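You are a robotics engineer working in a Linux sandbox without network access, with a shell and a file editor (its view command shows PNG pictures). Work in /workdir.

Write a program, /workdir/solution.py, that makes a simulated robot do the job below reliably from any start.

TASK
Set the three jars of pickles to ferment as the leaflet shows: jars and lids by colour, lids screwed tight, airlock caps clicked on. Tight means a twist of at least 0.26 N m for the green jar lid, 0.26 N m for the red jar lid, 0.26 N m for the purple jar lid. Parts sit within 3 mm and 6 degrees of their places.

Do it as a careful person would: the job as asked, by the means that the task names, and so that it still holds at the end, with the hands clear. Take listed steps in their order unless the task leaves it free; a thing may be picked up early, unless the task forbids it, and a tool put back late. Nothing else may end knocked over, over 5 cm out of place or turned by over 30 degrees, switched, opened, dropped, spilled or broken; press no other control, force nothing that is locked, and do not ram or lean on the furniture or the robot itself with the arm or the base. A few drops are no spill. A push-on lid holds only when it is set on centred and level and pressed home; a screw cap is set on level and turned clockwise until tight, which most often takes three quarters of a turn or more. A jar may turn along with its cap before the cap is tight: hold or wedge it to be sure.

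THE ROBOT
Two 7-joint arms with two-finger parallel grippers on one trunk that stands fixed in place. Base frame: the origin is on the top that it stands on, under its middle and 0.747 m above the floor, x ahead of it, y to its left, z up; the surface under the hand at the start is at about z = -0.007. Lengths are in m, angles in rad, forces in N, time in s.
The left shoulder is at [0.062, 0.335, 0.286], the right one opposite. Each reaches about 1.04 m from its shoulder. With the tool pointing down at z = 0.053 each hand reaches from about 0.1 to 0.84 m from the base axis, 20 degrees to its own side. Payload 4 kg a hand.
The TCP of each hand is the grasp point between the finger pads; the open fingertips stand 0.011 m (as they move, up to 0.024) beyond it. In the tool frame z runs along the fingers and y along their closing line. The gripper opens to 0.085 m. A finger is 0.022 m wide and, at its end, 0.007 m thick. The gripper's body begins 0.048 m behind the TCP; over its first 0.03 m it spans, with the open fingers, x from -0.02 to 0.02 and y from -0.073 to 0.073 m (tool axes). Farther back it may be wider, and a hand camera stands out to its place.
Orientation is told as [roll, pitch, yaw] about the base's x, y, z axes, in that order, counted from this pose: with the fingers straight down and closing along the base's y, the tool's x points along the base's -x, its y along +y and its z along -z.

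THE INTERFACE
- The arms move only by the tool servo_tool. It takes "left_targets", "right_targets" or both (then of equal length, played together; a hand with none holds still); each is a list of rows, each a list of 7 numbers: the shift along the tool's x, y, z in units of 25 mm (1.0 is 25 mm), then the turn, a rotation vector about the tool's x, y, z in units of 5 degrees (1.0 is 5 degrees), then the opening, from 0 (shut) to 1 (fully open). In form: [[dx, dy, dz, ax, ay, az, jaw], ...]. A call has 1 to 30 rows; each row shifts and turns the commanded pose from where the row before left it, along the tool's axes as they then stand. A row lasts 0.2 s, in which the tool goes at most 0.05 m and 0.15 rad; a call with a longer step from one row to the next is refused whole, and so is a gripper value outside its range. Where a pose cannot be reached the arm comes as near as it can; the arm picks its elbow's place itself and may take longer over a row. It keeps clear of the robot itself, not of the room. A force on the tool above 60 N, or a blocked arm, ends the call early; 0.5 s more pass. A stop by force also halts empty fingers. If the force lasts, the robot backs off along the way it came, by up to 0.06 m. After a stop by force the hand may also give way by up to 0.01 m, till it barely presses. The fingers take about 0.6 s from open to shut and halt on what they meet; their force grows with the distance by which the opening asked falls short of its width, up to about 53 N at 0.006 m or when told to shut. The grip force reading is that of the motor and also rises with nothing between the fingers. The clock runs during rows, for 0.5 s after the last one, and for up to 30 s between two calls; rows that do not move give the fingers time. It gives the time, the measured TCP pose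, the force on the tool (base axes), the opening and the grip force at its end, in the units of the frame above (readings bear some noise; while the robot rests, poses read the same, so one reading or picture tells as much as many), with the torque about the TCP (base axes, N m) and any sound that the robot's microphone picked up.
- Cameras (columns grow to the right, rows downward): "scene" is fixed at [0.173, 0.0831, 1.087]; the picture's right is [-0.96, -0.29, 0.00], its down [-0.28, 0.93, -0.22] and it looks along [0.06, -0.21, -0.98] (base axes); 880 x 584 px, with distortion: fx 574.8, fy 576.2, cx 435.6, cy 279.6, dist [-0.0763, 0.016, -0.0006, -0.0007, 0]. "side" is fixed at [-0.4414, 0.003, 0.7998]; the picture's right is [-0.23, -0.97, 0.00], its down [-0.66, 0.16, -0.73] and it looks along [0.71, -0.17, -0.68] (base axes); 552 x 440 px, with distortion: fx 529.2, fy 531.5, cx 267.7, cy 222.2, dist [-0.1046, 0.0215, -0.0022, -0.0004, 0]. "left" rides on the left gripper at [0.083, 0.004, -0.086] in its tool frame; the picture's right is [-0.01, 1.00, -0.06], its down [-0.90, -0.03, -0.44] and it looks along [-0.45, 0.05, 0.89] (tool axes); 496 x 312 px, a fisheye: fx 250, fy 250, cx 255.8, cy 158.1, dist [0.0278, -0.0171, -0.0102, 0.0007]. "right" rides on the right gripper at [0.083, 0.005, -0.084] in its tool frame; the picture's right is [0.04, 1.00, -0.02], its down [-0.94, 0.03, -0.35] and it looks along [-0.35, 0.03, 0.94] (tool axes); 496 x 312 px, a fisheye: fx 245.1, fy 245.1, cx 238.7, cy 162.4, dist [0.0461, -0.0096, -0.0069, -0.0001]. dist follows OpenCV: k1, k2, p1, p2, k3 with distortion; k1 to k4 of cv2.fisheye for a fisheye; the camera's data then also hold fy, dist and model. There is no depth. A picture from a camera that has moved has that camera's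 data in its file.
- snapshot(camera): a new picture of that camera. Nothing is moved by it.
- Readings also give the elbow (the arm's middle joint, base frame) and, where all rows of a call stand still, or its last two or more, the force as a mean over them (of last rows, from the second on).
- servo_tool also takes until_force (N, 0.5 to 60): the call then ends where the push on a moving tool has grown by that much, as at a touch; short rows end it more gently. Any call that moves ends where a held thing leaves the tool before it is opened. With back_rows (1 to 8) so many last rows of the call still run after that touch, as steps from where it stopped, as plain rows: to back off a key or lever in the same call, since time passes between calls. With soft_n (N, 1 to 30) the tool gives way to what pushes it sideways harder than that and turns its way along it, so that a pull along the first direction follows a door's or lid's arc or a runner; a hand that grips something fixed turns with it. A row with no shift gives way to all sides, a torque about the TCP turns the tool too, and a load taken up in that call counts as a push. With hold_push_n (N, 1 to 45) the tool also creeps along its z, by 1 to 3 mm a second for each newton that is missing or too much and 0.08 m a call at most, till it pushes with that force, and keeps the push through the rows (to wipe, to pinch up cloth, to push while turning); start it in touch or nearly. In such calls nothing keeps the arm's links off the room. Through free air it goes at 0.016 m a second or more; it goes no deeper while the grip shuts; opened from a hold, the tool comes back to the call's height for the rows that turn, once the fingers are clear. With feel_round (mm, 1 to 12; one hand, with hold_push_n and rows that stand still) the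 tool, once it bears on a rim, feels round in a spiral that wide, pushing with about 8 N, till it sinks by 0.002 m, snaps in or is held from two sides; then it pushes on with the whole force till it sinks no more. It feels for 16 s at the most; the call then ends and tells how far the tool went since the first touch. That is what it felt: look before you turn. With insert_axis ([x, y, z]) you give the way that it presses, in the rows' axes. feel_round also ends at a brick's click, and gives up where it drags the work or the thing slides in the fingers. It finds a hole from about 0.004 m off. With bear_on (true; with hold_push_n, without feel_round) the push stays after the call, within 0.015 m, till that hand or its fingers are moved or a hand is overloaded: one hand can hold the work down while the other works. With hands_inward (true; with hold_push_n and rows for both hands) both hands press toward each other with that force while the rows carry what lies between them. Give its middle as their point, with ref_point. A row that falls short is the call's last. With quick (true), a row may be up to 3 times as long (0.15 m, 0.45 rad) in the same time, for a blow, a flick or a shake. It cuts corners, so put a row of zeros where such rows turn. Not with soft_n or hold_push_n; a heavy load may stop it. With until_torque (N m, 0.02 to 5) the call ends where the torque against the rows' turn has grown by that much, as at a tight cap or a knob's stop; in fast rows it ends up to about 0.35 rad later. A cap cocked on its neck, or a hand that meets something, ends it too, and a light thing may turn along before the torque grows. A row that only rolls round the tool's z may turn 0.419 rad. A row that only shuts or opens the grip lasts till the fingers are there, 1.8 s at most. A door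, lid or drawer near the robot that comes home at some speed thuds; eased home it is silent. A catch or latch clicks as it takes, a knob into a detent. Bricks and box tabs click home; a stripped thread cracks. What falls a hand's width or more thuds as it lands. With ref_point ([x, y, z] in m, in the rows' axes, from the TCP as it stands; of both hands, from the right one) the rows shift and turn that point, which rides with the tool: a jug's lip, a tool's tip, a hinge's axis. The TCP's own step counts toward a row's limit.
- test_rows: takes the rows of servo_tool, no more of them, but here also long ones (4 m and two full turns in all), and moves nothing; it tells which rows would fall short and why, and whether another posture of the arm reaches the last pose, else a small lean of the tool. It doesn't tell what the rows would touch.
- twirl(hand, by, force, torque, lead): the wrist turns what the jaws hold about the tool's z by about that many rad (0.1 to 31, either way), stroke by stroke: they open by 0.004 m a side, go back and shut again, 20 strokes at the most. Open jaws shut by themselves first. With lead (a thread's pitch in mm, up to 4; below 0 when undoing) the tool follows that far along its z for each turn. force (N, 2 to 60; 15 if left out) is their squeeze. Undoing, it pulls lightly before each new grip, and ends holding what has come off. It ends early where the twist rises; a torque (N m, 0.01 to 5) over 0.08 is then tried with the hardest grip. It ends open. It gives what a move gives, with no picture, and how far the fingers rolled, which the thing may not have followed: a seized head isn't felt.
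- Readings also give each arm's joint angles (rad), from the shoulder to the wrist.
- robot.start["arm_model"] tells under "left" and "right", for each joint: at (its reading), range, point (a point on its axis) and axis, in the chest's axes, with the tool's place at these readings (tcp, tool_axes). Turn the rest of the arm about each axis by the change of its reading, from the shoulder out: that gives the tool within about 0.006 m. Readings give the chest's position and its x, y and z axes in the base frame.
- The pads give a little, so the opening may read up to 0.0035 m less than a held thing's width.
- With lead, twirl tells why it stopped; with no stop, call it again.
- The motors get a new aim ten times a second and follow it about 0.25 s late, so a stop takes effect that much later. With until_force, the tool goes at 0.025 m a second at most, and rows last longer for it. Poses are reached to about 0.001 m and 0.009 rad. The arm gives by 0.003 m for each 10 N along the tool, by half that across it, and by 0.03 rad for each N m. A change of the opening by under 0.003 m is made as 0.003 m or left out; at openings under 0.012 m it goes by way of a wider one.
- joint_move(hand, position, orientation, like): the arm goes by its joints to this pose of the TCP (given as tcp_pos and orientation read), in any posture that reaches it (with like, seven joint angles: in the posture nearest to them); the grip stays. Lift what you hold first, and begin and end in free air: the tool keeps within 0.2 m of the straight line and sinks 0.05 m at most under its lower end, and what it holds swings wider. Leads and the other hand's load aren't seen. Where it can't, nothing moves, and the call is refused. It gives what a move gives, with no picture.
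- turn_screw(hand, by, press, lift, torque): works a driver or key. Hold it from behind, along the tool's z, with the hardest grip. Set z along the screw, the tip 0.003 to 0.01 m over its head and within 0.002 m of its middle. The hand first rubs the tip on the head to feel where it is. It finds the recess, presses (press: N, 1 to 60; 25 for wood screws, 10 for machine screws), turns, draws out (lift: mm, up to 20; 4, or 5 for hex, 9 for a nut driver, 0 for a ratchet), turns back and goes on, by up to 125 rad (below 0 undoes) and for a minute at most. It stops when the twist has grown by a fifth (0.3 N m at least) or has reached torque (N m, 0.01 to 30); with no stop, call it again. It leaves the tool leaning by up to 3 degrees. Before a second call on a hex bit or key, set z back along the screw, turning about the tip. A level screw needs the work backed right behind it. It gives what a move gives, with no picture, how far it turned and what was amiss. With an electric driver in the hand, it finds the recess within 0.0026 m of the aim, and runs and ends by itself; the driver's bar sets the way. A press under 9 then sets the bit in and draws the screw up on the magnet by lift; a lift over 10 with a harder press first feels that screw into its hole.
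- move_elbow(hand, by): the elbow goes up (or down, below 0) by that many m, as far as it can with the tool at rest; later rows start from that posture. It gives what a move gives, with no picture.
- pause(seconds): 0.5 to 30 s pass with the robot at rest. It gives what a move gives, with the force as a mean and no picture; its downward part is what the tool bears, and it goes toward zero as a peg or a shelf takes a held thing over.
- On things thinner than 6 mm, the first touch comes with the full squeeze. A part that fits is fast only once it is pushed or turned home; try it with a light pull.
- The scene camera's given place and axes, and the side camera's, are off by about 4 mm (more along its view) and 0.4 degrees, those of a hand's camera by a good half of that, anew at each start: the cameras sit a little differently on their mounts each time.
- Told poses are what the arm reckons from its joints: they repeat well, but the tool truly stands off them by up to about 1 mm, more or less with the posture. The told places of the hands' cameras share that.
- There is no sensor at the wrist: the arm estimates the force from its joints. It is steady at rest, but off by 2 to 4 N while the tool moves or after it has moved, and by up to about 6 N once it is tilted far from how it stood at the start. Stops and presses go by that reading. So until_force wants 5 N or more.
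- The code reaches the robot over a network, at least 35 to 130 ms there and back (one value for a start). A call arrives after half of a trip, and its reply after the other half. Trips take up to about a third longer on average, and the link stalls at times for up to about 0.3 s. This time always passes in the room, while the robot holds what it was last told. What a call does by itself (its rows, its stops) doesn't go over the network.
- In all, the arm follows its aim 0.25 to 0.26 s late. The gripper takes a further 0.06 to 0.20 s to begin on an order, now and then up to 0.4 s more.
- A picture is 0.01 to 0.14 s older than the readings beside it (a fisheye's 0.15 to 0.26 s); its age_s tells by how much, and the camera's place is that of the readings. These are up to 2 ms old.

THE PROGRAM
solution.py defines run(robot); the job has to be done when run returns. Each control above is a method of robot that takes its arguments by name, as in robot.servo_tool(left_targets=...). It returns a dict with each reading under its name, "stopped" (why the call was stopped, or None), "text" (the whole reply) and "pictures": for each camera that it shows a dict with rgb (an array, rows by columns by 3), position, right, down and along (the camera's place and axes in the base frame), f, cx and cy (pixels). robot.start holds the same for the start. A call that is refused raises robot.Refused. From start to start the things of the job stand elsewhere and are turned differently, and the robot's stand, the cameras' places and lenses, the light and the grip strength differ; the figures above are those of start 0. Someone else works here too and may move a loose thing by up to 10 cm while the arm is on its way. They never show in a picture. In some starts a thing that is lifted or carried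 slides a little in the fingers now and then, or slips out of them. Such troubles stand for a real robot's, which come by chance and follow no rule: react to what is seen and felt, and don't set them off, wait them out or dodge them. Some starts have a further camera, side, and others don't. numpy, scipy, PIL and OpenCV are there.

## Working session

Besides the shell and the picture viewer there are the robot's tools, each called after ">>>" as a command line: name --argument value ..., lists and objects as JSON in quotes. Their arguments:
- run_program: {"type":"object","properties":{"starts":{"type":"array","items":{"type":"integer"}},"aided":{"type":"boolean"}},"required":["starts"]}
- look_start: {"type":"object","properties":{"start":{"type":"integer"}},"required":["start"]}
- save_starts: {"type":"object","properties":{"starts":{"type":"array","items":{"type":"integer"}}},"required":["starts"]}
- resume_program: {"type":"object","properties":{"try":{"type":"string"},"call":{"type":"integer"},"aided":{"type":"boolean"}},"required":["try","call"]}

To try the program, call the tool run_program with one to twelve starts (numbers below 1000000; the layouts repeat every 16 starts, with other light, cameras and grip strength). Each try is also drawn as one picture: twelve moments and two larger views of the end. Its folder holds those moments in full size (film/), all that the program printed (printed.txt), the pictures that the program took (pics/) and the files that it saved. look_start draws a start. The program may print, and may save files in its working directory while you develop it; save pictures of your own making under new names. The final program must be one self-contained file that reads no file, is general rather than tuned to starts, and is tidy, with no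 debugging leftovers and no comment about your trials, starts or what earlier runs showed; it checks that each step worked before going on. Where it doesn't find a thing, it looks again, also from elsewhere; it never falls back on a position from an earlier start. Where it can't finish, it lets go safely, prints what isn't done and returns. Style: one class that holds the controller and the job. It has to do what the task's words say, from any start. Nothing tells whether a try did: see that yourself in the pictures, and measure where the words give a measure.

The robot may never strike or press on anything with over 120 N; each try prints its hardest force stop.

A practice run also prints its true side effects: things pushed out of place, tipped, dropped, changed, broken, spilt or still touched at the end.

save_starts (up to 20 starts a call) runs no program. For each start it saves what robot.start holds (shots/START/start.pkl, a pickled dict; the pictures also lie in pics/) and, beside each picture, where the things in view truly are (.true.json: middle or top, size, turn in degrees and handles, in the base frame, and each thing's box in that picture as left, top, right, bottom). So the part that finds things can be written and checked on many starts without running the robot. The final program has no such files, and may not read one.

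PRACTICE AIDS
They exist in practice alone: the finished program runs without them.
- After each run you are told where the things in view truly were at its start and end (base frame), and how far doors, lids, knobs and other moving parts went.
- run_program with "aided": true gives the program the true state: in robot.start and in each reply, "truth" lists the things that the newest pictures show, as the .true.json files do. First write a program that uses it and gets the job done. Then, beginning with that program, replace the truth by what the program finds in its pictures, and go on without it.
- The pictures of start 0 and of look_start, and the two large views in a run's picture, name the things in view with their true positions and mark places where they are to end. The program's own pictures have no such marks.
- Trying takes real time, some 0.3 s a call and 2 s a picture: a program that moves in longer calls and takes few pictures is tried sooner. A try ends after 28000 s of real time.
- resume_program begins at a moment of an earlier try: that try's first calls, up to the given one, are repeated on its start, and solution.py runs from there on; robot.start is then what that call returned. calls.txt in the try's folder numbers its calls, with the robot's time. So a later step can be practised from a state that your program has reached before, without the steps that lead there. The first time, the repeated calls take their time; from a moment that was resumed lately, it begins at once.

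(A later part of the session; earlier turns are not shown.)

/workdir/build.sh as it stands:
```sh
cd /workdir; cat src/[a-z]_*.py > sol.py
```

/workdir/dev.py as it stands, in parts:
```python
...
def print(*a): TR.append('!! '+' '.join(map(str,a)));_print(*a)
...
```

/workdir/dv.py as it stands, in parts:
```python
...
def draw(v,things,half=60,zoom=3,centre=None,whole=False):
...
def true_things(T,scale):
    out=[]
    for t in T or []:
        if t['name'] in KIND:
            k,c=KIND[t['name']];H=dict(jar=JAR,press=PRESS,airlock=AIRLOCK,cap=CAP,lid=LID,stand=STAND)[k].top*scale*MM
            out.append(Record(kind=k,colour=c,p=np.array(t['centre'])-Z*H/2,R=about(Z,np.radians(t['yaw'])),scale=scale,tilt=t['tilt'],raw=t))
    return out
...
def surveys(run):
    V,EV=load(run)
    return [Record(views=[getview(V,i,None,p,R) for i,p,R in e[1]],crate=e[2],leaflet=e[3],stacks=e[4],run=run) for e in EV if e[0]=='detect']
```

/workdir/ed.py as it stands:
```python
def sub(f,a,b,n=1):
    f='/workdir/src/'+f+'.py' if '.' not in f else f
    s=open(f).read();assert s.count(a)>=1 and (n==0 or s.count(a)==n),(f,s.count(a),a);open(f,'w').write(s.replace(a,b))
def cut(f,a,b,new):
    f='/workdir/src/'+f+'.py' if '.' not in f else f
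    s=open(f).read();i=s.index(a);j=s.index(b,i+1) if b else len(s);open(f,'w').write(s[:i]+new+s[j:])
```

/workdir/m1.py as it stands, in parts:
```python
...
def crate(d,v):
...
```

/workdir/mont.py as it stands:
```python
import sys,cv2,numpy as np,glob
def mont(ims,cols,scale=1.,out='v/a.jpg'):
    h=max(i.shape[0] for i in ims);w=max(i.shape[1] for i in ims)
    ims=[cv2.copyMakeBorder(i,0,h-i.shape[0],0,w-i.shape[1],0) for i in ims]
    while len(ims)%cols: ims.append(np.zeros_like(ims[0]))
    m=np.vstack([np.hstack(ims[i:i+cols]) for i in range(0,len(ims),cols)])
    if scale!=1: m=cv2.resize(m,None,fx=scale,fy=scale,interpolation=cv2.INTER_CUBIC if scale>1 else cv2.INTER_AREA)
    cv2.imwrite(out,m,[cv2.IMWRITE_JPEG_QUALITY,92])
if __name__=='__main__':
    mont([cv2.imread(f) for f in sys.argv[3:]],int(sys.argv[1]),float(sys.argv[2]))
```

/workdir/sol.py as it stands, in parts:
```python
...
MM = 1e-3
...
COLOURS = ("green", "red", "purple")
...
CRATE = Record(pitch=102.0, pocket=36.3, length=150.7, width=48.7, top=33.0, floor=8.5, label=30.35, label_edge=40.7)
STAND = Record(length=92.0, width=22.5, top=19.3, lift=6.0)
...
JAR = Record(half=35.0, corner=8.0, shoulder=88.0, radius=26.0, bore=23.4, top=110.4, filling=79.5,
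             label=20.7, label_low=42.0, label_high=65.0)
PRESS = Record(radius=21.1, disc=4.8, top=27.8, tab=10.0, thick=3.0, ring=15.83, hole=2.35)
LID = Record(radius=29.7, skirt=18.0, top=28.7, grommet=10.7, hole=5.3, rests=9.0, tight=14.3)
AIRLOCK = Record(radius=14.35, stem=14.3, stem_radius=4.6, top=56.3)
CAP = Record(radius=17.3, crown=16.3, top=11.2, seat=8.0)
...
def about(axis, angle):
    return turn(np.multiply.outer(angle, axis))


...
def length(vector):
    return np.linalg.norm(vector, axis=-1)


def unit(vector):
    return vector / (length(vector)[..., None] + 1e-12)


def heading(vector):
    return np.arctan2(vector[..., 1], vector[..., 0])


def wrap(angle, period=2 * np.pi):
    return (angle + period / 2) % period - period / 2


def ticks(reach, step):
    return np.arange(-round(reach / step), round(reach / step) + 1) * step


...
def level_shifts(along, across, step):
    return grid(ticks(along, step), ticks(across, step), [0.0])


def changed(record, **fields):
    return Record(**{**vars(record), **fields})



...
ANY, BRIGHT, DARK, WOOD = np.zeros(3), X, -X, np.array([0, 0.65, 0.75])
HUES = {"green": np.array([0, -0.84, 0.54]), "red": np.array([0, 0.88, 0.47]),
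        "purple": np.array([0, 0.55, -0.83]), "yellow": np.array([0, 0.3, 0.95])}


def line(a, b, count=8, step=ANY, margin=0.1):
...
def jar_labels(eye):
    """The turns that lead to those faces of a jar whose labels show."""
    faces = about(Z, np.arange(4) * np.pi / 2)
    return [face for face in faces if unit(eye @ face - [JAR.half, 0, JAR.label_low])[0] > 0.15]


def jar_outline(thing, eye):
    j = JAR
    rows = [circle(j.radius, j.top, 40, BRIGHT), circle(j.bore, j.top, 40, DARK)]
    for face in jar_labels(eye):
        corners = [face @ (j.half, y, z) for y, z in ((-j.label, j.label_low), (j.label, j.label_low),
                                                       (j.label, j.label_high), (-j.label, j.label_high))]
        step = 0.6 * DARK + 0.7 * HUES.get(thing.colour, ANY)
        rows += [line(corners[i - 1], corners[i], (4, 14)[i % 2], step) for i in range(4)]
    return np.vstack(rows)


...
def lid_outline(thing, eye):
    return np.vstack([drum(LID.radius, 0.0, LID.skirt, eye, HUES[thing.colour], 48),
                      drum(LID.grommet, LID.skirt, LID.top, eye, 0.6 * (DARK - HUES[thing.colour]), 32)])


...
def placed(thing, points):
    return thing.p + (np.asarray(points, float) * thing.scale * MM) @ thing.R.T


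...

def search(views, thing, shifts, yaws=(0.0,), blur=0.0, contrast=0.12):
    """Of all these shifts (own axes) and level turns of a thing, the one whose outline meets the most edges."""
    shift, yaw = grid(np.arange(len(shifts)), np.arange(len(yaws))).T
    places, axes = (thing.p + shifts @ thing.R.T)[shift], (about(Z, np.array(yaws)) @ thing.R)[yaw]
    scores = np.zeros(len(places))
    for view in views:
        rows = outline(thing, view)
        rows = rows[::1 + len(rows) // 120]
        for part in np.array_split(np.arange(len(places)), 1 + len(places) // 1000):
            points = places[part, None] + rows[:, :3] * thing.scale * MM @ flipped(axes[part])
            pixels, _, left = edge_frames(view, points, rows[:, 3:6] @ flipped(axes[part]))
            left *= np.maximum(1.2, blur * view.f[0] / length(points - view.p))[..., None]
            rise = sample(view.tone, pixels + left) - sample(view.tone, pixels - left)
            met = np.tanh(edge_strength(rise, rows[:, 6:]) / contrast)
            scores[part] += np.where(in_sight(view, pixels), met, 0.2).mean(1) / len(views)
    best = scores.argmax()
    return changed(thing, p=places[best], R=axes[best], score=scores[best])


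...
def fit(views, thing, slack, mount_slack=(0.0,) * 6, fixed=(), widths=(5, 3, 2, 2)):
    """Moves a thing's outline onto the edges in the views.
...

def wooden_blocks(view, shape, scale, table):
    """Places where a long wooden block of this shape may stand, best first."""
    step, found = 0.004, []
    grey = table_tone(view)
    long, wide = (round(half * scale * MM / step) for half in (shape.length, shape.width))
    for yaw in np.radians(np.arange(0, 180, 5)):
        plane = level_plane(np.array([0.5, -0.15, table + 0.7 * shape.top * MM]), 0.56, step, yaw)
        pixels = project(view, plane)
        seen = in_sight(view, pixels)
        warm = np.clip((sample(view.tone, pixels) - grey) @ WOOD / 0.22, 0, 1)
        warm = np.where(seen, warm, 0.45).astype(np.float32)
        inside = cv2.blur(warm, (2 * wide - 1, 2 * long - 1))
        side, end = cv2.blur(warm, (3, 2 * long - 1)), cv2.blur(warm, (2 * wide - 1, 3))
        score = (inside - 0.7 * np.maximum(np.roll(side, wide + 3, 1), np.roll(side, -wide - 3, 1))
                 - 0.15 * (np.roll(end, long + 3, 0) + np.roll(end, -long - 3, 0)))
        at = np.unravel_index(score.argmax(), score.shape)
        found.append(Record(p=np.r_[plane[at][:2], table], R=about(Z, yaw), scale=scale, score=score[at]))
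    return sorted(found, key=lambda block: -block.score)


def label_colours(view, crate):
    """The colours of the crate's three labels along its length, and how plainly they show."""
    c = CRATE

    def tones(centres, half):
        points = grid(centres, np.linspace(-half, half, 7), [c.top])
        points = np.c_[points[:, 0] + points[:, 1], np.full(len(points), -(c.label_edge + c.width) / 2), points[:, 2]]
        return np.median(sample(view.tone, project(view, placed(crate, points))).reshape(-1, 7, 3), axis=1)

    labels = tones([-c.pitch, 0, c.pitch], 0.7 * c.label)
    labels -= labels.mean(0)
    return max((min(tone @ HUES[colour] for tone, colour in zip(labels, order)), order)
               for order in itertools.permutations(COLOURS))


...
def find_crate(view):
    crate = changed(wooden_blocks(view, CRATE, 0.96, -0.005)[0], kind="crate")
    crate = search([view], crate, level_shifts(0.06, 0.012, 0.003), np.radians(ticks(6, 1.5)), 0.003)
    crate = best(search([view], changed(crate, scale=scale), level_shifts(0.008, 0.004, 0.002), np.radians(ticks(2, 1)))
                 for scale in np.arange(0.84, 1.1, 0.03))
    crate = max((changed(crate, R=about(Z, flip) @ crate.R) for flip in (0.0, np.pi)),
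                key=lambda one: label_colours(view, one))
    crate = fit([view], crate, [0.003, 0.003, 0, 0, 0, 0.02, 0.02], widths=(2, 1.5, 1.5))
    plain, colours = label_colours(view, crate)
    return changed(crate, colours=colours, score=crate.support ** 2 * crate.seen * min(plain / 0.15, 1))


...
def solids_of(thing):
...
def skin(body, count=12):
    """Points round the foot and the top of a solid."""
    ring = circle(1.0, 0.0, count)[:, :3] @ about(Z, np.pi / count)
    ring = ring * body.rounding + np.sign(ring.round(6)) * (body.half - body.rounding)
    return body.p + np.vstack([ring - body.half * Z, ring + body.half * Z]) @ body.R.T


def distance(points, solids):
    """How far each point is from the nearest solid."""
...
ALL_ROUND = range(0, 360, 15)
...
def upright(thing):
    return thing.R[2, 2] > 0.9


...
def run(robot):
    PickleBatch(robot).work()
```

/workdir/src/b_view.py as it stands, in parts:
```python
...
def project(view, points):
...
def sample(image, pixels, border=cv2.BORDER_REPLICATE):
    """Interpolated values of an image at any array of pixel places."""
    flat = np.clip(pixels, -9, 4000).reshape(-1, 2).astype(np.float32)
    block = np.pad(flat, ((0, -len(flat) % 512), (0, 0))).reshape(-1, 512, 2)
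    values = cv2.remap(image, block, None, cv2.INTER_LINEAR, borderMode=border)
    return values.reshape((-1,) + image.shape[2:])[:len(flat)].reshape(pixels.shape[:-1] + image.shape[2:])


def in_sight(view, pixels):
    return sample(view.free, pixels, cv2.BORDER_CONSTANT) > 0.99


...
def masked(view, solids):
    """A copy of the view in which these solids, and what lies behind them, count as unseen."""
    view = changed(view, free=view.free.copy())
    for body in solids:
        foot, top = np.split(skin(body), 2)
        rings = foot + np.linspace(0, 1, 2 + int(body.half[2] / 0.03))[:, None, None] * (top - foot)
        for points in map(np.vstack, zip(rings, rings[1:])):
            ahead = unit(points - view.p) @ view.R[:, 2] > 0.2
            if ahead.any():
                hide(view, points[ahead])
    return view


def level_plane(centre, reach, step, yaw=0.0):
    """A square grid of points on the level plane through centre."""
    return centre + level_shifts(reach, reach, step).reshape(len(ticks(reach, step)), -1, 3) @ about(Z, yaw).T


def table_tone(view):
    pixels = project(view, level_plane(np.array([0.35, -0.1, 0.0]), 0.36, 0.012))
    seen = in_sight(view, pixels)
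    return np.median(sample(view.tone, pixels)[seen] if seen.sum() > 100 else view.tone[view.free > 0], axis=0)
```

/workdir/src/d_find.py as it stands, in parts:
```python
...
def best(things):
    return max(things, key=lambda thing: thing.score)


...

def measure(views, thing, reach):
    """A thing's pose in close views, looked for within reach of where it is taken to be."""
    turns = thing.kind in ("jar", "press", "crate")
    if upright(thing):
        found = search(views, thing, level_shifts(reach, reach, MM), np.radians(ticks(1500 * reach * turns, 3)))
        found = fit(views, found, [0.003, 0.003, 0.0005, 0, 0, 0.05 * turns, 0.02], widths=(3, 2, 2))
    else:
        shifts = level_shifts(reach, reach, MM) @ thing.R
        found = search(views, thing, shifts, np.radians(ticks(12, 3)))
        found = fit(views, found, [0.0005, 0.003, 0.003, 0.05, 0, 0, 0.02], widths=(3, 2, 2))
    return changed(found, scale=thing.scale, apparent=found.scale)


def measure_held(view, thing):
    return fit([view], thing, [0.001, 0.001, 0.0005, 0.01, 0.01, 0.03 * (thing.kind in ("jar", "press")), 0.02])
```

View /workdir/v/a.jpg

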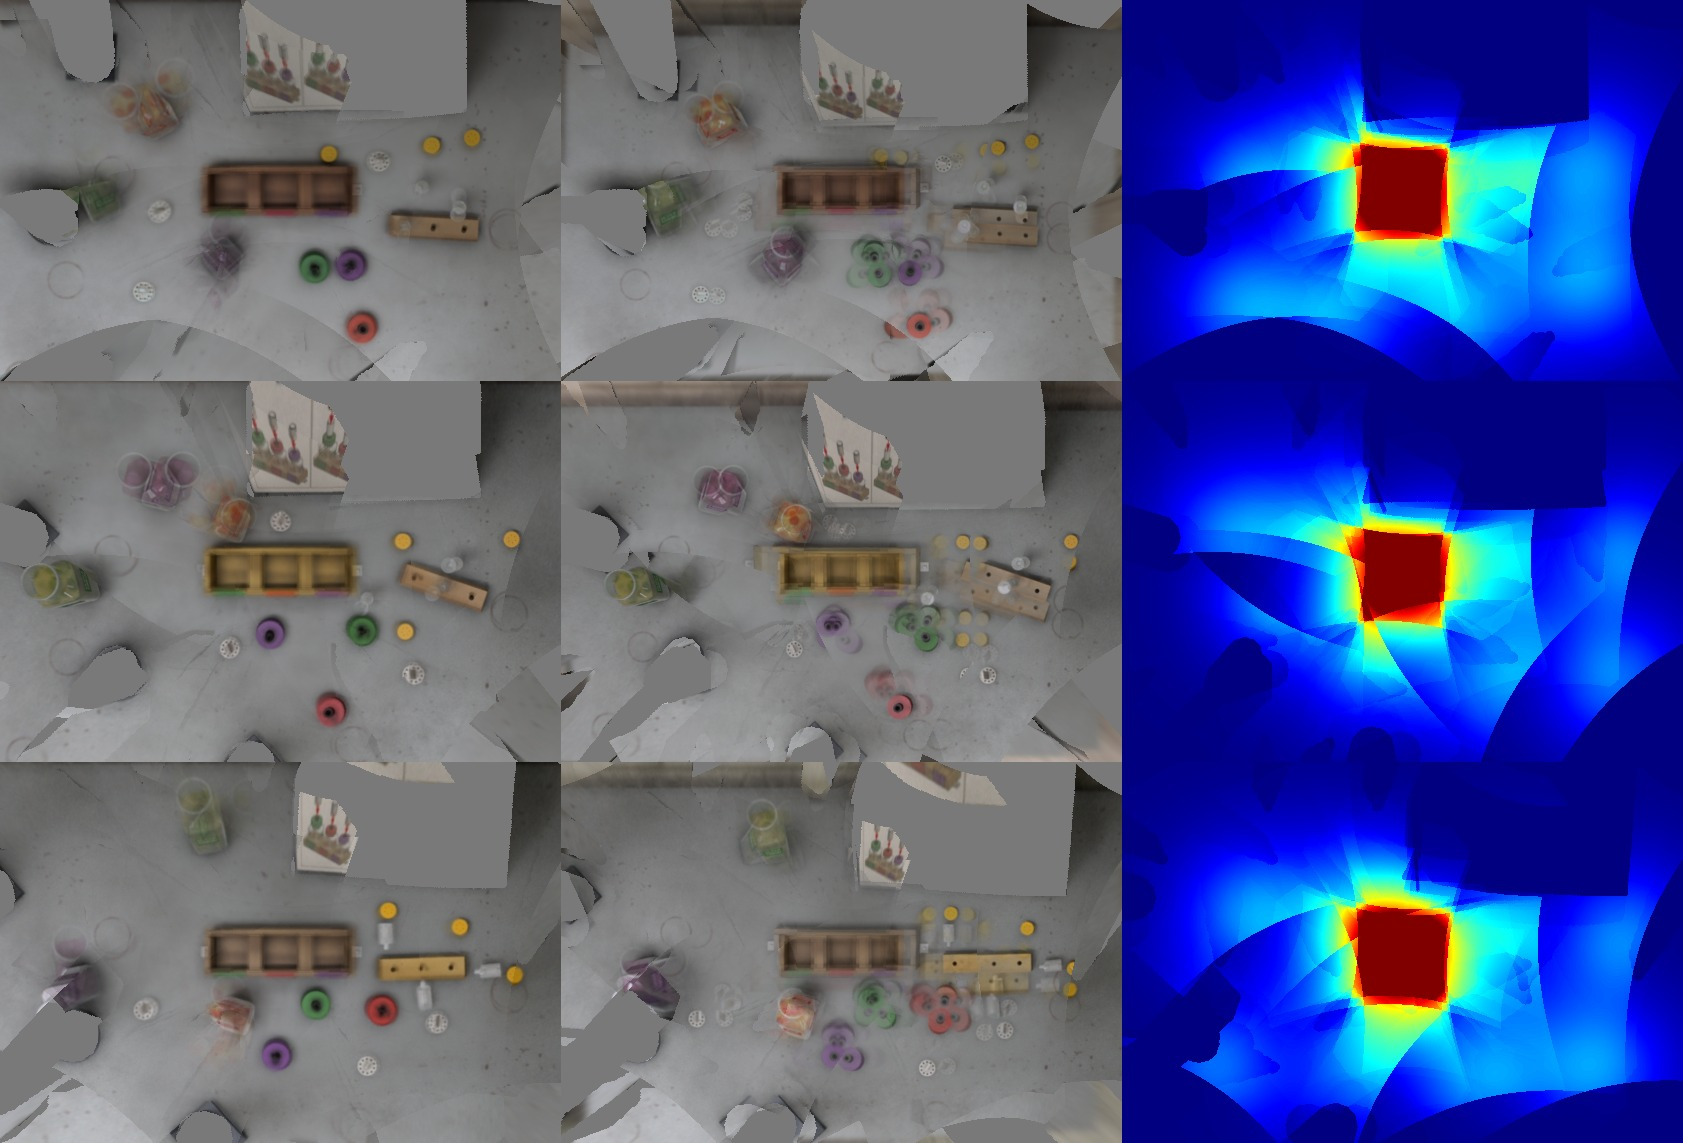

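```bash
cd /workdir && python3 - <<'E'
from ed import *
sub('b_view','''        foot, top = np.split(skin(body), 2)
''','''        foot, top = (np.vstack(np.linspace(ring, np.roll(ring, 1, 0), 8)) for ring in np.split(skin(body), 2))
''')
open('src/b_view.py','a').write('''

def steepness(view, points):
    """How well a view shows these points: 1 from right above, 0 when they are out of sight."""
    return in_sight(view, project(view, points)) * unit(points - view.p)[..., 2] ** 6


def mosaic(views, plane):
    """The tones, relative to the table's, that the views show on a level plane."""
    weights = [steepness(view, plane)[..., None] for view in views]
    tones = sum(weight * (sample(view.tone, project(view, plane)) - table_tone(view)) for view, weight in zip(views, weights))
    return (tones / (sum(weights) + 1e-3)).astype(np.float32)
''')
E
sh build.sh
cat >> dv.py <<'E'
def survey_truth(S):
    out=[]
    for v in S.views[::-1]:
        for t in true_things(v.truth,S.crate.scale):
            if all(o.kind!=t.kind or length(o.p-t.p)>.015 for o in out): out.append(t)
    return out
E
cat > d2.py <<'E'
from dv import *
def round_spots(views,crate,radius,height,step,count=8):
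    px=.002;size=crate.scale*MM
    plane=crate.p+(level_shifts(.56,.38,px)+height*size*Z).reshape(len(ticks(.56,px)),-1,3)@crate.R.T
    slope=np.stack(np.gradient(mosaic(views,plane)@step),-1)
    slope/=length(slope)[...,None]+0.02
    around=level_plane(np.zeros(3),radius*size+3*px,px)[...,:2]
    ring=np.exp(-((length(around)-radius*size)/px)**2)
    score=sum(cv2.filter2D(slope[...,i],-1,-unit(around)[...,i]*ring/ring.sum()) for i in (0,1))
    peaks=score==cv2.dilate(score,np.ones((11,11)))
    order=np.argsort(-score[peaks])[:count]
    return plane[peaks][order]-height*size*Z,score[peaks][order]
for i in range(16,28):
    S=surveys(f'009_start{i}')[0];T=survey_truth(S);t0=time.time()
    V=[masked(v,solids_of(S.leaflet)) for v in S.views if v.cam!='scene'];s=f'{i} '
    for k,r,h,st in (('jar',26,110.4,BRIGHT),('press',21.1,4.8,BRIGHT),('airlock',14.35,56.3,BRIGHT),('airlock',14.35,62.3,BRIGHT)):
        P,sc=round_spots(V,S.crate,r,h,st,6);s+=' |'+k[0]
        for p,c in zip(P,sc):
            t=min(T,key=lambda t:length((t.p-p)[:2])+(t.kind=='stand'));d=length((t.p-p)[:2])*1e3
            s+=f' {c*100:.0f}'+(f'{t.kind[0]}{d:.0f}' if d<20 else '')
    print(s,'%.1fs'%(time.time()-t0))
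E
python3 d2.py
```

```text
16  |j 51 46j18 46 43 43 42 |p 75p0 73p2 69p0 51 50 50 |a 72a4 71a2 70a4 58 57c8 57 |a 80a1 76a2 65a2 59 58 56j15 4.0s
17  |j 53 52j0 52j1 44 43 42 |p 74p2 73p1 70p1 55 52 50 |a 80a0 80a1 75a2 75c20 71c11 65 |a 73a4 72a3 70a4 67 67 61c12 3.0s
18  |j 60 44j19 42j0 41 40 39 |p 70p1 69p1 67p1 52 51 49 |a 75a3 73a3 71a1 65c11 61c4 60 |a 82a1 80a1 74a3 62c13 58 54 3.5s
19  |j 54 50j1 42 41 40 40 |p 72p1 68p2 66p0 55a13 54 54 |a 81a3 75a4 75a1 61 59 58 |a 85a1 79a1 74a1 60 59 55 3.2s
20  |j 53j1 50j1 46j1 45 43 42 |p 71p0 67p1 60p2 57 52 43 |a 80a1 76a1 72a0 59j6 56 56 |a 76a4 73a5 69a2 53 53j13 51 3.5s
21  |j 53j1 50 46a19 46j2 45 44j1 |p 64p0 62p0 62p2 50 50 47 |a 73a0 73a0 66a1 59 58 56 |a 74a2 64a3 59a2 58 55 52 3.6s
22  |j 54 48 47j1 41 40 40 |p 73p1 69p1 68p1 55 50a8 50 |a 84a2 80a4 75a2 64c3 64c9 59 |a 86a0 82a1 76a2 64c10 63c4 60 3.5s
23  |j 56 54j2 50j1 39 39 38j2 |p 71p1 69p1 61p3 56 51 50 |a 77a2 76a2 76a1 60 60c7 58 |a 74a2 73a2 72a3 58 58 56c9 3.3s
24  |j 52 46j1 40p4 40 40j1 39 |p 66p1 66p1 66p2 55 53 50 |a 62 61 57a17 56 56 55 |a 60 59 59 57 57a18 54 3.1s
25  |j 56 52j1 44 43l13 42 41 |p 57p2 56p1 53 49 48p2 40 |a 73a1 71a3 61 59 56 56a1 |a 75a1 60a2 59 58 56 56 3.3s
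26  |j 50 47 47j1 46 46j1 42 |p 70p1 68p1 65p1 58 57a6 52 |a 82a1 76a3 71a0 64 62j17 59 |a 80a3 80a0 79a1 62j10 54 53 3.3s
27  |j 55 44 44j1 40 40 39 |p 65p1 65p1 56 55p1 54 50 |a 80a1 77a4 75a2 60c7 60 60 |a 77a2 71a2 67a3 60 57 57c9 3.3s
```

```bash
cd /workdir && python3 - <<'E'
from ed import *
cut('b_view','def mosaic(views',None,'''def mosaic(views, plane):
    """The tones, relative to the table's, that the views show on a level plane, and where they show any."""
    weights = [steepness(view, plane)[..., None] for view in views]
    tones = sum(weight * (sample(view.tone, project(view, plane)) - table_tone(view))
                for view, weight in zip(views, weights))
    return (tones / (sum(weights) + 1e-6)).astype(np.float32), sum(weights)[..., 0] > 1e-3
''')
cut('d_find','def wooden_blocks','def label_colours','''def wooden_blocks(views, shape, scale, centre, reach):
    """Places round centre where a long wooden block of this shape may stand, best first."""
    step, found = 0.004, []
    tones, seen = mosaic(views, level_plane(centre + 0.7 * shape.top * MM * Z, reach, step))
    warmth = np.where(seen, np.clip(tones @ WOOD / 0.22, 0, 1), 0.45).astype(np.float32)
    long, wide = (round(half * scale * MM / step) for half in (shape.length, shape.width))
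    for yaw in np.radians(np.arange(0, 180, 5)):
        shifts = level_plane(0.0, reach, step, yaw)
        warm = sample(warmth, shifts[..., 1::-1] / step + len(warmth) // 2)
        inside = cv2.blur(warm, (2 * wide - 1, 2 * long - 1))
        side, end = cv2.blur(warm, (3, 2 * long - 1)), cv2.blur(warm, (2 * wide - 1, 3))
        score = (inside - 0.7 * np.maximum(np.roll(side, wide + 3, 1), np.roll(side, -wide - 3, 1))
                 - 0.15 * (np.roll(end, long + 3, 0) + np.roll(end, -long - 3, 0)))
        at = np.unravel_index(score.argmax(), score.shape)
        found.append(Record(p=centre + shifts[at], R=about(Z, yaw), scale=scale, score=score[at]))
    return sorted(found, key=lambda block: -block.score)


''')
sub('d_find','wooden_blocks(view, CRATE, 0.96, -0.005)[0]','wooden_blocks([view], CRATE, 0.96, np.array([0.5, -0.15, -0.005]), 0.56)[0]')
E
sh build.sh
cat > d2.py <<'E'
from dv import *
def round_spots(views,crate,radius,height,step,count=8):
    size=crate.scale*MM;px=radius*size/8
    plane=crate.p+(level_shifts(.56,.38,px)+height*size*Z).reshape(len(ticks(.56,px)),-1,3)@crate.R.T
    tones,seen=mosaic(views,plane)
    slope=np.stack(np.gradient(tones@step),-1)*cv2.erode(seen.astype(np.uint8),None)[...,None]
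    slope/=length(slope)[...,None]+(0.02 if step is BRIGHT else .1)
    around=level_plane(0.,11,1.)[...,:2]
    ring=np.exp(-(length(around)-8)**2)
    score=sum(cv2.filter2D(slope[...,i],-1,-unit(around)[...,i]*ring/ring.sum()) for i in (0,1))
    peaks=(score==cv2.dilate(score,np.ones((11,11))))&(distance(plane*[1,1,0]+.01*Z,solids_of(crate)[:1])>0)
    order=np.argsort(-score[peaks])[:count]
    return plane[peaks][order]-height*size*Z,score[peaks][order],cv2.blur(tones,(9,9))[peaks][order]
for i in range(16,28):
    S=surveys(f'009_start{i}')[0];T=survey_truth(S);t0=time.time()
    V=[masked(v,solids_of(S.leaflet)) for v in S.views if v.cam!='scene'];s=f'{i} '
    for k,r,h,st in [('jar',36,60,HUES[c]) for c in COLOURS]+[('airlock',17,14,BRIGHT)]*(i==24):
        P,sc,tn=round_spots(V,S.crate,r,h,st,4 if k=='jar' else 10);s+=' |'+k[0]
        for p,c,q in zip(P,sc,tn):
            t=min(T,key=lambda t:length((t.p-p)[:2])+(t.kind=='stand'));d=length((t.p-p)[:2])*1e3
            s+=f' {c*100:.0f}'+(f'{t.kind[0]}{(t.colour or " ")[0]}{d:.0f}' if d<20 else '')+(f'({np.degrees(heading(q[1:])):.0f},{length(q[1:]):.2f})' if d<20 and t.kind=='jar' else '')
    V=[masked(v,solids_of(S.crate)) for v in V]
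    b=wooden_blocks(V,STAND,S.crate.scale,S.crate.p+S.crate.R@[.2,-.05,0],.36)[0];t=[t for t in T if t.kind=='stand']
    if t: s+=f' stand {b.score:.2f} {((b.p-t[0].p)@t[0].R*1e3).round()[:2]} {np.degrees(wrap(heading(b.R[:,0])-heading(t[0].R[:,0]),np.pi)):.0f}'
    print(s)
print({c:np.degrees(heading(h[1:])) for c,h in HUES.items()})
E
python3 d2.py
```

```text
16  |j 21 14 13jg13(87,0.17) 13c 18 |j 20jr11(51,0.35) 19 18 18c 18 |j 17 16 16 16 stand 0.90 [-3. -0.] 3
17  |j 18 15jr13(66,0.49) 14jg11(94,0.16) 10 |j 33jr12(66,0.46) 33 17 16jg2(93,0.14) |j 21 15 14 14
18  |j 14jg15(90,0.24) 13lg17 13 11 |j 19jg10(87,0.27) 17jr5(56,0.16) 16lr8 16 |j 20 15jp16(-12,0.13) 11lp17 11 stand 0.85 [-2. -1.] 1
19  |j 23jg7(90,0.37) 15lg4 14 12 |j 26jr14(60,0.35) 24jg4(90,0.35) 18lr12 16 |j 16 15 14 14 stand 0.85 [-0. -0.] 1
20  |j 18lg17 15 14 13 |j 29jr7(59,0.46) 24 20 19 |j 19lp1 14 13 13 stand 0.90 [0. 0.] -1
21  |j 17 15 14jg13(92,0.19) 12 |j 30jr11(58,0.38) 26jp3(-7,0.27) 19lr14 18 |j 19jp9(-7,0.28) 17 14 14lp15 stand 0.79 [-1.  2.] 2
22  |j 18 16 15 10 |j 34 28jr10(50,0.36) 24jr15(61,0.35) 20 |j 17 15jp17(-4,0.18) 14c 6 13lp15 stand 0.83 [-2. -1.] 1
23  |j 18jg15(95,0.20) 14lg19 12jr13(63,0.35) 12 |j 25jr16(55,0.35) 24jp15(-4,0.22) 23 20 |j 19jp18(-4,0.22) 16lp7 13 11 stand 0.92 [-3.  2.] 2
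24  |j 18 11 11 11c 12 |j 24jr11(49,0.25) 21 19 18 |j 18 17 17 14lp7 |a 70c 2 64c 1 62a 14 62c 1 61a 14 58a 17 56a 7 53a 1 47 46 stand 0.85 [-1. -1.] 0
25  |j 17 14 14 13lg14 |j 21jr11(60,0.28) 20 18 18lr18 |j 16lp15 15 12jp13(-8,0.12) 12 stand 0.86 [-5.  2.] 0
26  |j 16 16lg19 15 15 |j 28jr6(49,0.39) 25 22 20jp8(-25,0.18) |j 23 22jp8(-25,0.18) 17 13 stand 0.81 [-3. -1.] -1
27  |j 18jg15(89,0.26) 16 13 11jr2(63,0.45) |j 30jr8(61,0.43) 20jg19(88,0.28) 20jp9(1,0.17) 19 |j 20 17 15 14jp12(1,0.17) stand 0.82 [-1. -1.] 3
{'green': np.float64(147.2647737278924), 'red': np.float64(28.106269820801877), 'purple': np.float64(-56.4695303328669), 'yellow': np.float64(72.47443162627712)}
```

```bash
cd /workdir && cat > d2.py <<'E'
from dv import *
def round_spots(views,crate,radius,height,step,count=8,blur=.5):
    size=crate.scale*MM;px=radius*size/8
    plane=crate.p+(level_shifts(.56,.38,px)+height*size*Z).reshape(len(ticks(.56,px)),-1,3)@crate.R.T
    tones,seen=mosaic(views,plane)
    slope=np.stack(np.gradient(cv2.GaussianBlur(tones@step,(0,0),blur)),-1)*cv2.erode(seen.astype(np.uint8),None)[...,None]
    slope/=length(slope)[...,None]+0.02
    around=level_plane(0.,11,1.)[...,:2]
    ring=np.exp(-(length(around)-8)**2)
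    score=sum(cv2.filter2D(slope[...,i],-1,-unit(around)[...,i]*ring/ring.sum()) for i in (0,1))
    peaks=(score==cv2.dilate(score,np.ones((11,11))))&(distance(plane*[1,1,0]+.01*Z,solids_of(crate)[:1])>0)
    order=np.argsort(-score[peaks])[:count]
    return plane[peaks][order]-height*size*Z,score[peaks][order],cv2.blur(tones,(9,9))[peaks][order]
hue=lambda a:np.array([0,np.cos(np.radians(a)),np.sin(np.radians(a))])
for i in range(16,28):
    S=surveys(f'009_start{i}')[0];T=survey_truth(S);t0=time.time()
    V=[masked(v,solids_of(S.leaflet)) for v in S.views if v.cam!='scene'];s=f'{i} '
    for k,r,h,st in [('jar',36,55,hue(a)+.15*DARK) for a in (105,50,-20)]+[('lid',29.7,14,HUES[c]) for c in COLOURS]:
        P,sc,tn=round_spots(V,S.crate,r,h,st,4 if k=='jar' else 2,1.5 if k=='jar' else .5);s+=' |'+k[0]
        for p,c,q in zip(P,sc,tn):
            t=min(T,key=lambda t:length((t.p-p)[:2])+(t.kind=='stand'));d=length((t.p-p)[:2])*1e3
            s+=f' {c*100:.0f}'+(f'{t.kind[0]}{(t.colour or " ")[0]}{d:.0f}' if d<30 else '')
    print(s)
E
python3 d2.py
```

```text
16  |j 50 47jr17 42 40 |j 55lr10 55jr23 50 43 |j 47lr10 43 41jp12 41lp8 |l 62lg3 36c 12 |l 83lr1 59lp2 |l 78lp2 36jp12
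17  |j 65jr15 44 44 42jg6 |j 69 63jr15 47 43 |j 64 54lp29 39jr20 33 |l 66lg1 40jg6 |l 72lr1 56 |l 77lp2 46lr2
18  |j 46jg10 41 40lg11 36lr6 |j 59lr6 41jg9 38 37 |j 54lr6 49lp28 43jp27 32lp19 |l 73lg1 43jg14 |l 86lr1 53lp2 |l 75lp2 52lr1
19  |j 65jg5 55jr20 45 44lr15 |j 61lr11 60jg7 59jr24 48 |j 49lr7 43lp13 39jp8 39 |l 76lg1 60 |l 85lr1 61 |l 77lp1 31
20  |j 58jr3 50lg17 49 48 |j 64jr7 53lr29 52 48 |j 55lp1 48lr29 34jr25 33jp4 |l 82lg2 39jg9 |l 84lr2 59jr17 |l 80lp2 42lr2
21  |j 49jg10 46jr7 45 45jr28 |j 60lr10 57jp7 52jr3 52jr28 |j 64jp7 55lr10 51lp11 29 |l 75lg1 39jg16 |l 86lr2 59lp1 |l 79lp1 48
22  |j 59lr21 49jr8 42 42jg13 |j 73lr21 59jr20 46 42 |j 62lr21 48lp2 48jr20 46jp17 |l 74lg2 40jg12 |l 89lr1 65lp1 |l 78lp1 37
23  |j 53jg4 46lg9 44 41 |j 53jr12 53 44jp19 43 |j 55 50jp21 49lp7 42jr15 |l 75lg2 42jg2 |l 76lr3 55 |l 78lp2 50lr3
24  |j 53jr9 49 45lg20 42 |j 60jr7 50 48lr23 45 |j 44 43lp10 42 42jp29 |l 78lg3 42 |l 87lr2 58lp2 |l 79lp2 32
25  |j 43c 23 43jg6 43 43jr8 |j 54lr8 44 43jr30 43c 23 |j 47lr8 46lp15 43jp4 28jr26 |l 76lg2 43jg13 |l 86lr1 58lp2 |l 78lp2 29jp10
26  |j 57jr6 53 50c 23 48lg12 |j 65jr2 55 54 50c 23 |j 60lp24 54jp8 51 36 |l 81lg1 36 |l 84lr0 63 |l 82lp1 53lr0
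27  |j 60jr6 57jg19 40 38lg18 |j 63jr3 57lr18 54jg19 43jp7 |j 53lr18 51lp25 48jp9 33 |l 78lg1 42 |l 80lr1 61 |l 76lp1 46lr1
```

```bash
cd /workdir && cat > d3.py <<'E'
from dv import *
ims=[]
for i in range(16,28):
    S=surveys(f'009_start{i}')[0];T=survey_truth(S);t0=time.time();crate=S.crate
    V=[masked(v,solids_of(S.leaflet)) for v in S.views if v.cam!='scene'];s=f'{i} '
    px=.004
    plane=crate.p+(level_shifts(.56,.38,px)+.07*Z).reshape(len(ticks(.56,px)),-1,3)@crate.R.T
    num=den=0
    for v in V:
        w=steepness(v,plane)**.34;t=sample(v.tone,project(v,plane))-table_tone(v)
        num=num+w*np.clip(length(t[...,1:])/.08-.4,0,1);den=den+w
    f=(num/(den+.05)).astype(np.float32)
    score=cv2.blur(f,(13,13))-.7*cv2.blur(f,(35,35))
    peaks=(score==cv2.dilate(score,np.ones((15,15))))&(distance(plane*[1,1,0]+.01*Z,solids_of(crate)[:1])>0.02)
    order=np.argsort(-score[peaks])[:6]
    for p,c in zip(plane[peaks][order],score[peaks][order]):
        t=min(T,key=lambda t:length((t.p-p)[:2]));d=length((t.p-p)[:2])*1e3
        s+=f' {c*100:.0f}'+(f'{t.kind[0]}{(t.colour or " ")[0]}{d:.0f}' if d<40 else '')
    print(s);ims.append(cv2.cvtColor((f*255).astype(np.uint8).T[::-1].copy(),cv2.COLOR_GRAY2BGR))
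mont(ims,4)
E
python3 d3.py
```

```text
16  66jg13 66jp6 64jr14 63 57 56
17  69jr9 59 57jg7 53 53 52
18  63jg10 51 51jr12 49jp14 41 39
19  70jg3 69jr3 60 55jp3 55 52
20  61jr10 59jg6 57jp3 53 52s 34 52
21  67jp7 66jg6 65jr7 54 47 46
22  71jr6 64 61jp2 57 55jg25 50
23  66jp4 63 60jr32 57jg11 57 43
24  67jg3 61jr11 57jp7 47 47 43
25  69jr3 63jg5 60 53 52jp7 52
26  70jr2 65jp11 55jg11 54 45lp31 37lg20
27  70jp3 68jg12 67jr5 53 51 43
```

View /workdir/v/a.jpg

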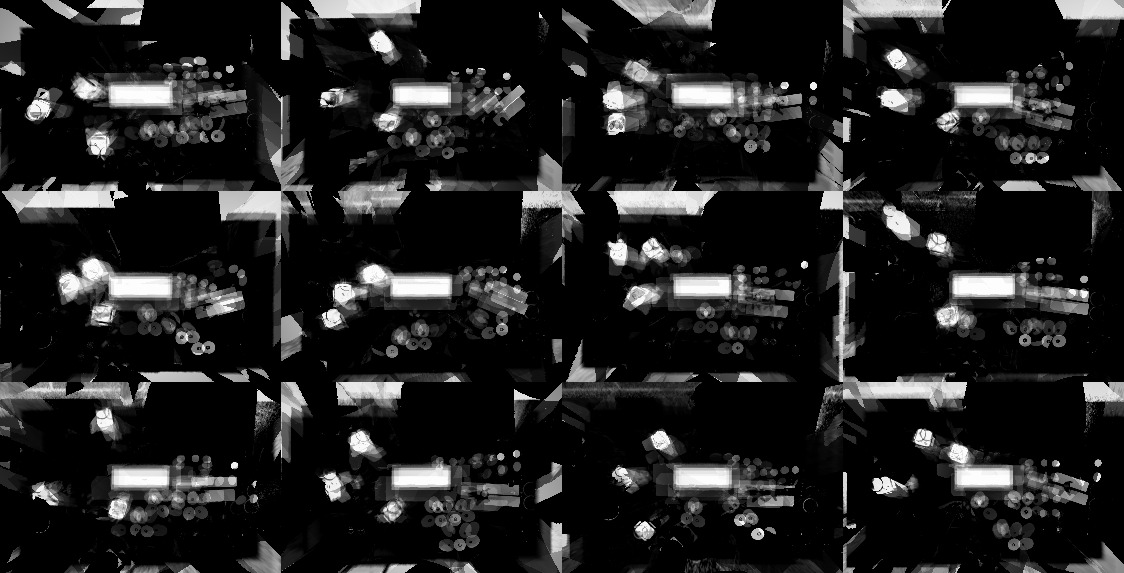

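```bash
cd /workdir && python3 - <<'E'
from ed import *
cut('b_view','def steepness(view',None,'''def steepness(view, points):
    """How well a view shows these points: 1 from right above, 0 when they are out of sight."""
    return in_sight(view, project(view, points)) * unit(points - view.p)[..., 2] ** 4


def mosaic(views, points, cue):
    """The mean of a cue over the views (nan where none sees), from the tones relative to the table's."""
    weights = np.array([steepness(view, points) for view in views])
    cues = np.array([cue(sample(view.tone, project(view, points)) - table_tone(view)) for view in views])
    return ((weights * cues).sum(0) / np.where(weights.sum(0) > 0.01, weights.sum(0), np.nan)).astype(np.float32)
''')
sub('d_find','''    tones, seen = mosaic(views, level_plane(centre + 0.7 * shape.top * MM * Z, reach, step))
    warmth = np.where(seen, np.clip(tones @ WOOD / 0.22, 0, 1), 0.45).astype(np.float32)
''','''    plane = level_plane(centre + 0.7 * shape.top * MM * Z, reach, step)
    warmth = np.nan_to_num(mosaic(views, plane, lambda tones: np.clip(tones @ WOOD / 0.22, 0, 1)), nan=0.45)
''')
sub('c_outline','    for face in jar_labels(eye):','    for face in jar_labels(eye) if thing.colour else ():')
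sub('c_outline','HUES.get(thing.colour, ANY)','HUES[thing.colour]')
sub('c_outline','blur=0.0, contrast=0.12)','blur=0.0)');sub('c_outline','/ contrast)','/ 0.12)')
sub('c_outline','''"yellow": np.array([0, 0.3, 0.95])}
''','''"yellow": np.array([0, 0.3, 0.95])}
PICKLES = {"green": np.array([0, -0.05, 1.0]), "red": np.array([0, 0.56, 0.83]), "purple": np.array([0, 0.98, -0.17])}
''')
cut('d_find','def measure(views','def measure_held','''def measure(views, thing, reach, swing=0.0):
    """A thing's pose, looked for within reach (m) and swing (degrees) of how it is taken to stand."""
    turns = thing.kind in ("jar", "press", "crate", "stand") or not upright(thing)
    found = search(views, thing, level_shifts(reach, reach, max(MM, reach / 6)) @ thing.R, np.radians(ticks(swing * turns, 3)))
    rising = np.abs(thing.R[2]).round()
    found = fit(views, found, [*(0.003 - 0.0025 * rising), *(0.05 * turns * rising), 0.02], widths=(3, 2, 2))
    return changed(found, scale=thing.scale, apparent=found.scale)


''')
open('src/d_find.py','a').write('''

def table_plane(crate, height, step):
    shifts = level_shifts(0.56, 0.38, step) + height * crate.scale * MM * Z
    return crate.p + shifts.reshape(len(ticks(0.56, step)), -1, 3) @ crate.R.T


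def peaks(plane, score):
    """The level places of a score's local maxima, highest first."""
    highest = (score == cv2.dilate(score, np.ones((13, 13)))) & (score > 0.3)
    return plane[highest][np.argsort(-score[highest])] * (X + Y)


def round_spots(views, crate, radius, height, step):
    """Places where the views show a round edge of this radius and height (mm) with the tone rising by step."""
    plane = table_plane(crate, height, radius * crate.scale * MM / 8)
    slope = np.nan_to_num(np.stack(np.gradient(mosaic(views, plane, lambda tones: tones @ step)), -1))
    slope /= length(slope)[..., None] + 0.02
    around = level_plane(0.0, 11, 1.0)
    ring = np.exp(-(length(around) - 8) ** 2)
    return peaks(plane, sum(cv2.filter2D(slope[..., i], -1, -unit(around)[..., i] * ring / ring.sum()) for i in (0, 1)))


def colourful_spots(views, crate):
    plane = table_plane(crate, JAR.filling, 0.004)
    colour = np.nan_to_num(mosaic(views, plane, lambda tones: np.clip(length(tones[..., 1:]) / 0.08 - 0.4, 0, 1)))
    return peaks(plane, cv2.blur(colour, (13, 13)) - 0.7 * cv2.blur(colour, (35, 35)))


def best_views(views, thing):
    points = np.vstack([skin(body) for body in solids_of(thing)])
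    rated = sorted(((steepness(view, points).mean(), i) for i, view in enumerate(views)), reverse=True)
    return [views[i] for rating, i in rated[:4] if rating >= 0.3 * rated[0][0]]


def examined(views, guess):
    """A rough guess at a thing, moved onto what the views show there and scored."""
    views, still = best_views(views, guess), np.zeros((1, 3))
    if guess.kind == "jar":
        guess = search(views, guess, level_shifts(0.033, 0.033, 0.0015))
        inside = placed(guess, level_shifts(21, 21, 3) + JAR.label_high * Z)
        guess.hues = {colour: np.nansum(mosaic(views, inside, lambda tones: tones @ hue)) for colour, hue in PICKLES.items()}
        guess.colour = max(guess.hues, key=guess.hues.get)
    if guess.kind in ("jar", "press"):
        guess = search(views, guess, level_shifts(0.003, 0.003, 0.0015), np.radians(np.arange(0, 180, 6)))
    if not upright(guess):
        middle = placed(guess, (AIRLOCK.stem + AIRLOCK.top) / 2 * Z)
        guess = best(search(views, changed(guess, p=middle + spin @ (guess.p - middle), R=spin @ guess.R),
                            level_shifts(0.015, 0.009, 0.003)[:, ::-1], blur=0.002)
                     for spin in about(Z, np.radians(ALL_ROUND)))
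    thing = search(views, measure(views, guess, 0.004, 9), still)
    return changed(thing, score=thing.score * thing.support, edge=thing.score)


def guesses(views, crate, kind, colour, known):
    """Rough poses in which things of this kind may stand or lie, in groups with the likeliest first."""
    size = crate.scale * MM
    thing = Record(kind=kind, colour=colour, p=crate.p * Z, R=crate.R, scale=crate.scale)
    if kind == "stand":
        return [[changed(thing, p=block.p, R=block.R) for block in wooden_blocks(views, STAND, crate.scale, crate.p, 0.56)[:3]]]
    if kind == "jar":
        return [[changed(thing, p=thing.p + spot) for spot in colourful_spots(views, crate)]]
    edge = {"lid": (LID.radius, LID.skirt - 4, HUES.get(colour)), "cap": (CAP.radius, CAP.top - 3, HUES["yellow"]),
            "press": (PRESS.radius, PRESS.disc, BRIGHT), "airlock": (AIRLOCK.radius, AIRLOCK.top + 3, BRIGHT)}[kind]
    standing = [changed(thing, p=thing.p + spot) for spot in round_spots(views, crate, *edge)]
    if kind != "airlock":
        return [standing]
    stand = [body for other in known if other.kind == "stand" for body in solids_of(other)]
    for one in standing:
        one.p = one.p + STAND.lift * size * Z * (distance(one.p + 0.005 * Z, stand) < 0)
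    offset = size * np.array([-(AIRLOCK.stem + AIRLOCK.top) / 2, 0, AIRLOCK.radius])
    return [standing, [changed(thing, p=thing.p + spot + offset, R=about(Y, np.pi / 2))
                       for spot in round_spots(views, crate, 1.2 * AIRLOCK.radius, AIRLOCK.radius, BRIGHT)]]


def find_loose(views, crate, fixed):
    """All things of the kit that stand or lie on the table beside these fixed ones."""
    loose = []

    def vacant(thing):
        return distance(solids_of(thing)[0].p, [body for other in fixed + loose for body in solids_of(other)]) > 0.008

    for kind, colour in [("jar", None), *(("lid", colour) for colour in COLOURS), ("cap", None), ("press", None),
                         ("stand", None), ("airlock", None)]:
        hidden = [body for other in fixed + loose if other.kind in ("leaflet", "jar") or other.kind == "crate" and kind == "stand"
                  for body in solids_of(other)]
        clear = [masked(view, hidden) for view in views]
        seen = [examined(clear, guess) for group in guesses(clear, crate, kind, colour, loose)
                for guess in itertools.islice(filter(vacant, group), 2 if colour else 7)]
        for thing in sorted(seen, key=lambda one: -one.score):
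            DEBUG.append((thing, vacant(thing)))
            if thing.score > 0.3 and vacant(thing):
                loose.append(thing)
    return loose
''')
E
sh build.sh
cat > d4.py <<'E'
from dv import *;import sol
from multiprocessing import Pool
def one(run):
  out=[]
  for S in surveys(run):
    T=survey_truth(S);t0=time.time();sol.DEBUG=[];s=run[9:]
    L=find_loose([v for v in S.views if v.cam!='scene'],S.crate,[S.crate,S.leaflet]+[p for k in S.stacks for p in k.parts]);last=None
    for o,vac in sol.DEBUG:
        if not vac: continue
        if o.kind!=last: s+=' |'+o.kind[0];last=o.kind;nf=0
        H=dict(jar=JAR,press=PRESS,airlock=AIRLOCK,cap=CAP,lid=LID,stand=STAND)[o.kind].top;c=placed(o,H/2*Z)
        t=min([t for t in T if t.kind==o.kind] or T,key=lambda t:length(t.raw['centre']-c));d=length(t.raw['centre']-c)*1e3
        if d<8 and t.colour==o.colour:
            dy=abs(np.degrees(wrap(heading(o.R[:,0])-heading(t.R[:,0]),np.pi/2 if o.kind=='jar' else np.pi)))*(o.kind in('jar','press','stand'))
            s+=f' {o.edge*100:.0f}/{o.support*100:.0f}'+(f'(d{d:.0f})' if d>2.5 else '')+(f'(y{dy:.0f})' if dy>4 else '')
        elif nf<1 or o.score>.3: nf+=1;s+=f' X{o.edge*100:.0f}/{o.support*100:.0f}'+('' if upright(o) else 'L')
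    out.append(s+' %.0fs'%(time.time()-t0))
  return '\n'.join(out)
if __name__=='__main__':
    cv2.setNumThreads(1)
    for s in Pool(2).imap(one,[os.path.basename(p) for a in sys.argv[1:] for p in sorted(glob.glob('runs/'+a))]): print(s,flush=True)
E
OMP_NUM_THREADS=1 python3 d4.py '009*'
```

```text
16 |j 75/87 85/76 64/83 X26/50 |l 88/89 X13/12 85/79 X63/85 |c 92/98 100/83 100/81 X25/26 |p 91/87 96/79 85/80 X18/23 |s 64/83 |a 81/93 80/93 71/85 X34/36L 9s
17 |j 66/94 X16/40 |l 83/89 X8/13 94/83 88/88 |c 100/98(d3) 99/85 79/82 X39/32 |p 93/93 89/93 90/88 X21/24 |s X74/77 |a 89/89 76/95 75/87 X59/72 9s
18 |j 65/78 55/75 X21/32 |l 75/99 X8/7 99/100 X67/91 |c 100/88 88/97 94/81 X34/26 |p 96/97 95/97 95/97 X16/33 |s 66/86 |a 90/96 X91/93 78/86 73/86 9s
19 |j 98/100 59/92 X22/32 |l 89/96 X18/17 99/99 X67/93 |c 97/97 89/97(d3) 92/87 X38/27 |p 95/97 89/89 84/82(y35) X31/32 |s 71/84 |a 96/97 87/92 79/88 X48/65 9s
20 |j 75/100(y13) 63/93 X16/12 |l 95/99 X17/15 97/80 X66/94 |c 100/97 100/96 99/77 X41/27 |p 95/96 89/86 89/81 X14/18 |s 80/97 |a 91/100 89/100 87/99 X23/37 8s
21 |j 86/90 76/81(y32) 53/89 X16/26 |l 92/93 X18/19 99/100 X69/92 |c 100/98 100/98 96/81 X41/30 |p 95/97 95/94 92/96 X20/31 |s 78/95 |a 69/82 62/69 52/65 X24/100L 9s
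22 |j 79/92 67/86 X26/38 |l 91/94 X8/14 96/91 X72/100 |c 100/100 100/89 100/83 X46/30 |p 97/93 93/95 89/93 X30/26 |s 73/87 |a 90/96 87/90 80/88 X70/78 X63/55 9s
23 |j 86/94 60/88 56/59(y45) X20/22 |l 87/100 X3/4 95/78 82/78 |c 100/77 99/76 88/78 X33/29 |p 97/99 95/97 96/95 X15/18 |s 75/91 |a 83/93 75/97 80/89 X31/40 10s
24 |j 85/94 72/86 39/76 X21/26 |l 84/87 X15/16 99/80 86/83 |c 100/100 100/83 86/74 X42/31 |p 93/98 91/95 79/93 X19/27 |s 72/87 |a 82/83 80/81 69/78 X40/71 11s
25 |j 82/86 58/75 X22/29 |l 86/85 X10/6 98/75 X64/74 |c 100/100 85/79 89/49 X39/31 |p 91/99 86/90 68/79 X13/14 |s 59/69 |a 89/87 68/79 59/77 X31/29L 11s
26 |j 93/93 82/99(y9) 42/84 X16/24 |l 92/97 X10/9 99/96 X52/87 |c 100/90 100/84 100/80 X44/24 |p 92/85 90/86 87/82 X13/24 |s 60/84 |a 82/96 77/84 77/78 X36/34 10s
27 |j 89/96 87/93 76/90 X11/18 |l 88/81 98/91 X27/16 84/86 |c 100/100 99/95 99/80 X37/25 |p 93/96 90/95 95/86 X14/19 |s 67/86 |a 75/98 X83/85 83/82 75/90 10s
```

```bash
cd /workdir && cat > d5.py <<'E'
from dv import *;import sol
ims=[]
for i in (17,18,27,22):
    S=surveys(f'009_start{i}')[0];T=survey_truth(S);sol.DEBUG=[];V=[v for v in S.views if v.cam!='scene']
    L=find_loose(V,S.crate,[S.crate,S.leaflet])
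    for o in L:
        if o.kind=='airlock' and min(length((t.p-o.p)[:2]) for t in T if t.kind=='airlock')>.008:
            vs=best_views(V,o);print(i,len(vs));ims+=[draw(v,o,40,2.5) for v in vs[:2]]
    sp=colourful_spots([masked(v,solids_of(S.leaflet)) for v in V],S.crate)
    for t in T:
        if t.kind=='jar':
            d=length((sp-t.p)[:,:2]);vs=best_views(V,t);print(i,t.colour,d.argmin(),'%.0f'%(d.min()*1e3),len(vs),any(o.kind=='jar' and length(o.p-t.p)<.008 for o in L))
            if not any(o.kind=='jar' and length(o.p-t.p)<.008 for o in L): ims+=[draw(v,t,80,1.25) for v in vs[:2]]
mont(ims,7)
E
python3 d5.py
```

```text
17 2
17 green 9 5 4 False
17 red 0 3 2 True
17 purple 12 9 2 False
18 2
18 green 0 10 4 True
18 red 4 7 2 True
18 purple 7 6 2 False
27 1
27 green 0 8 1 True
27 red 2 5 2 True
27 purple 1 2 2 True
22 1
22 2
22 green 16 19 4 False
22 red 1 4 3 True
22 purple 3 6 3 True
```

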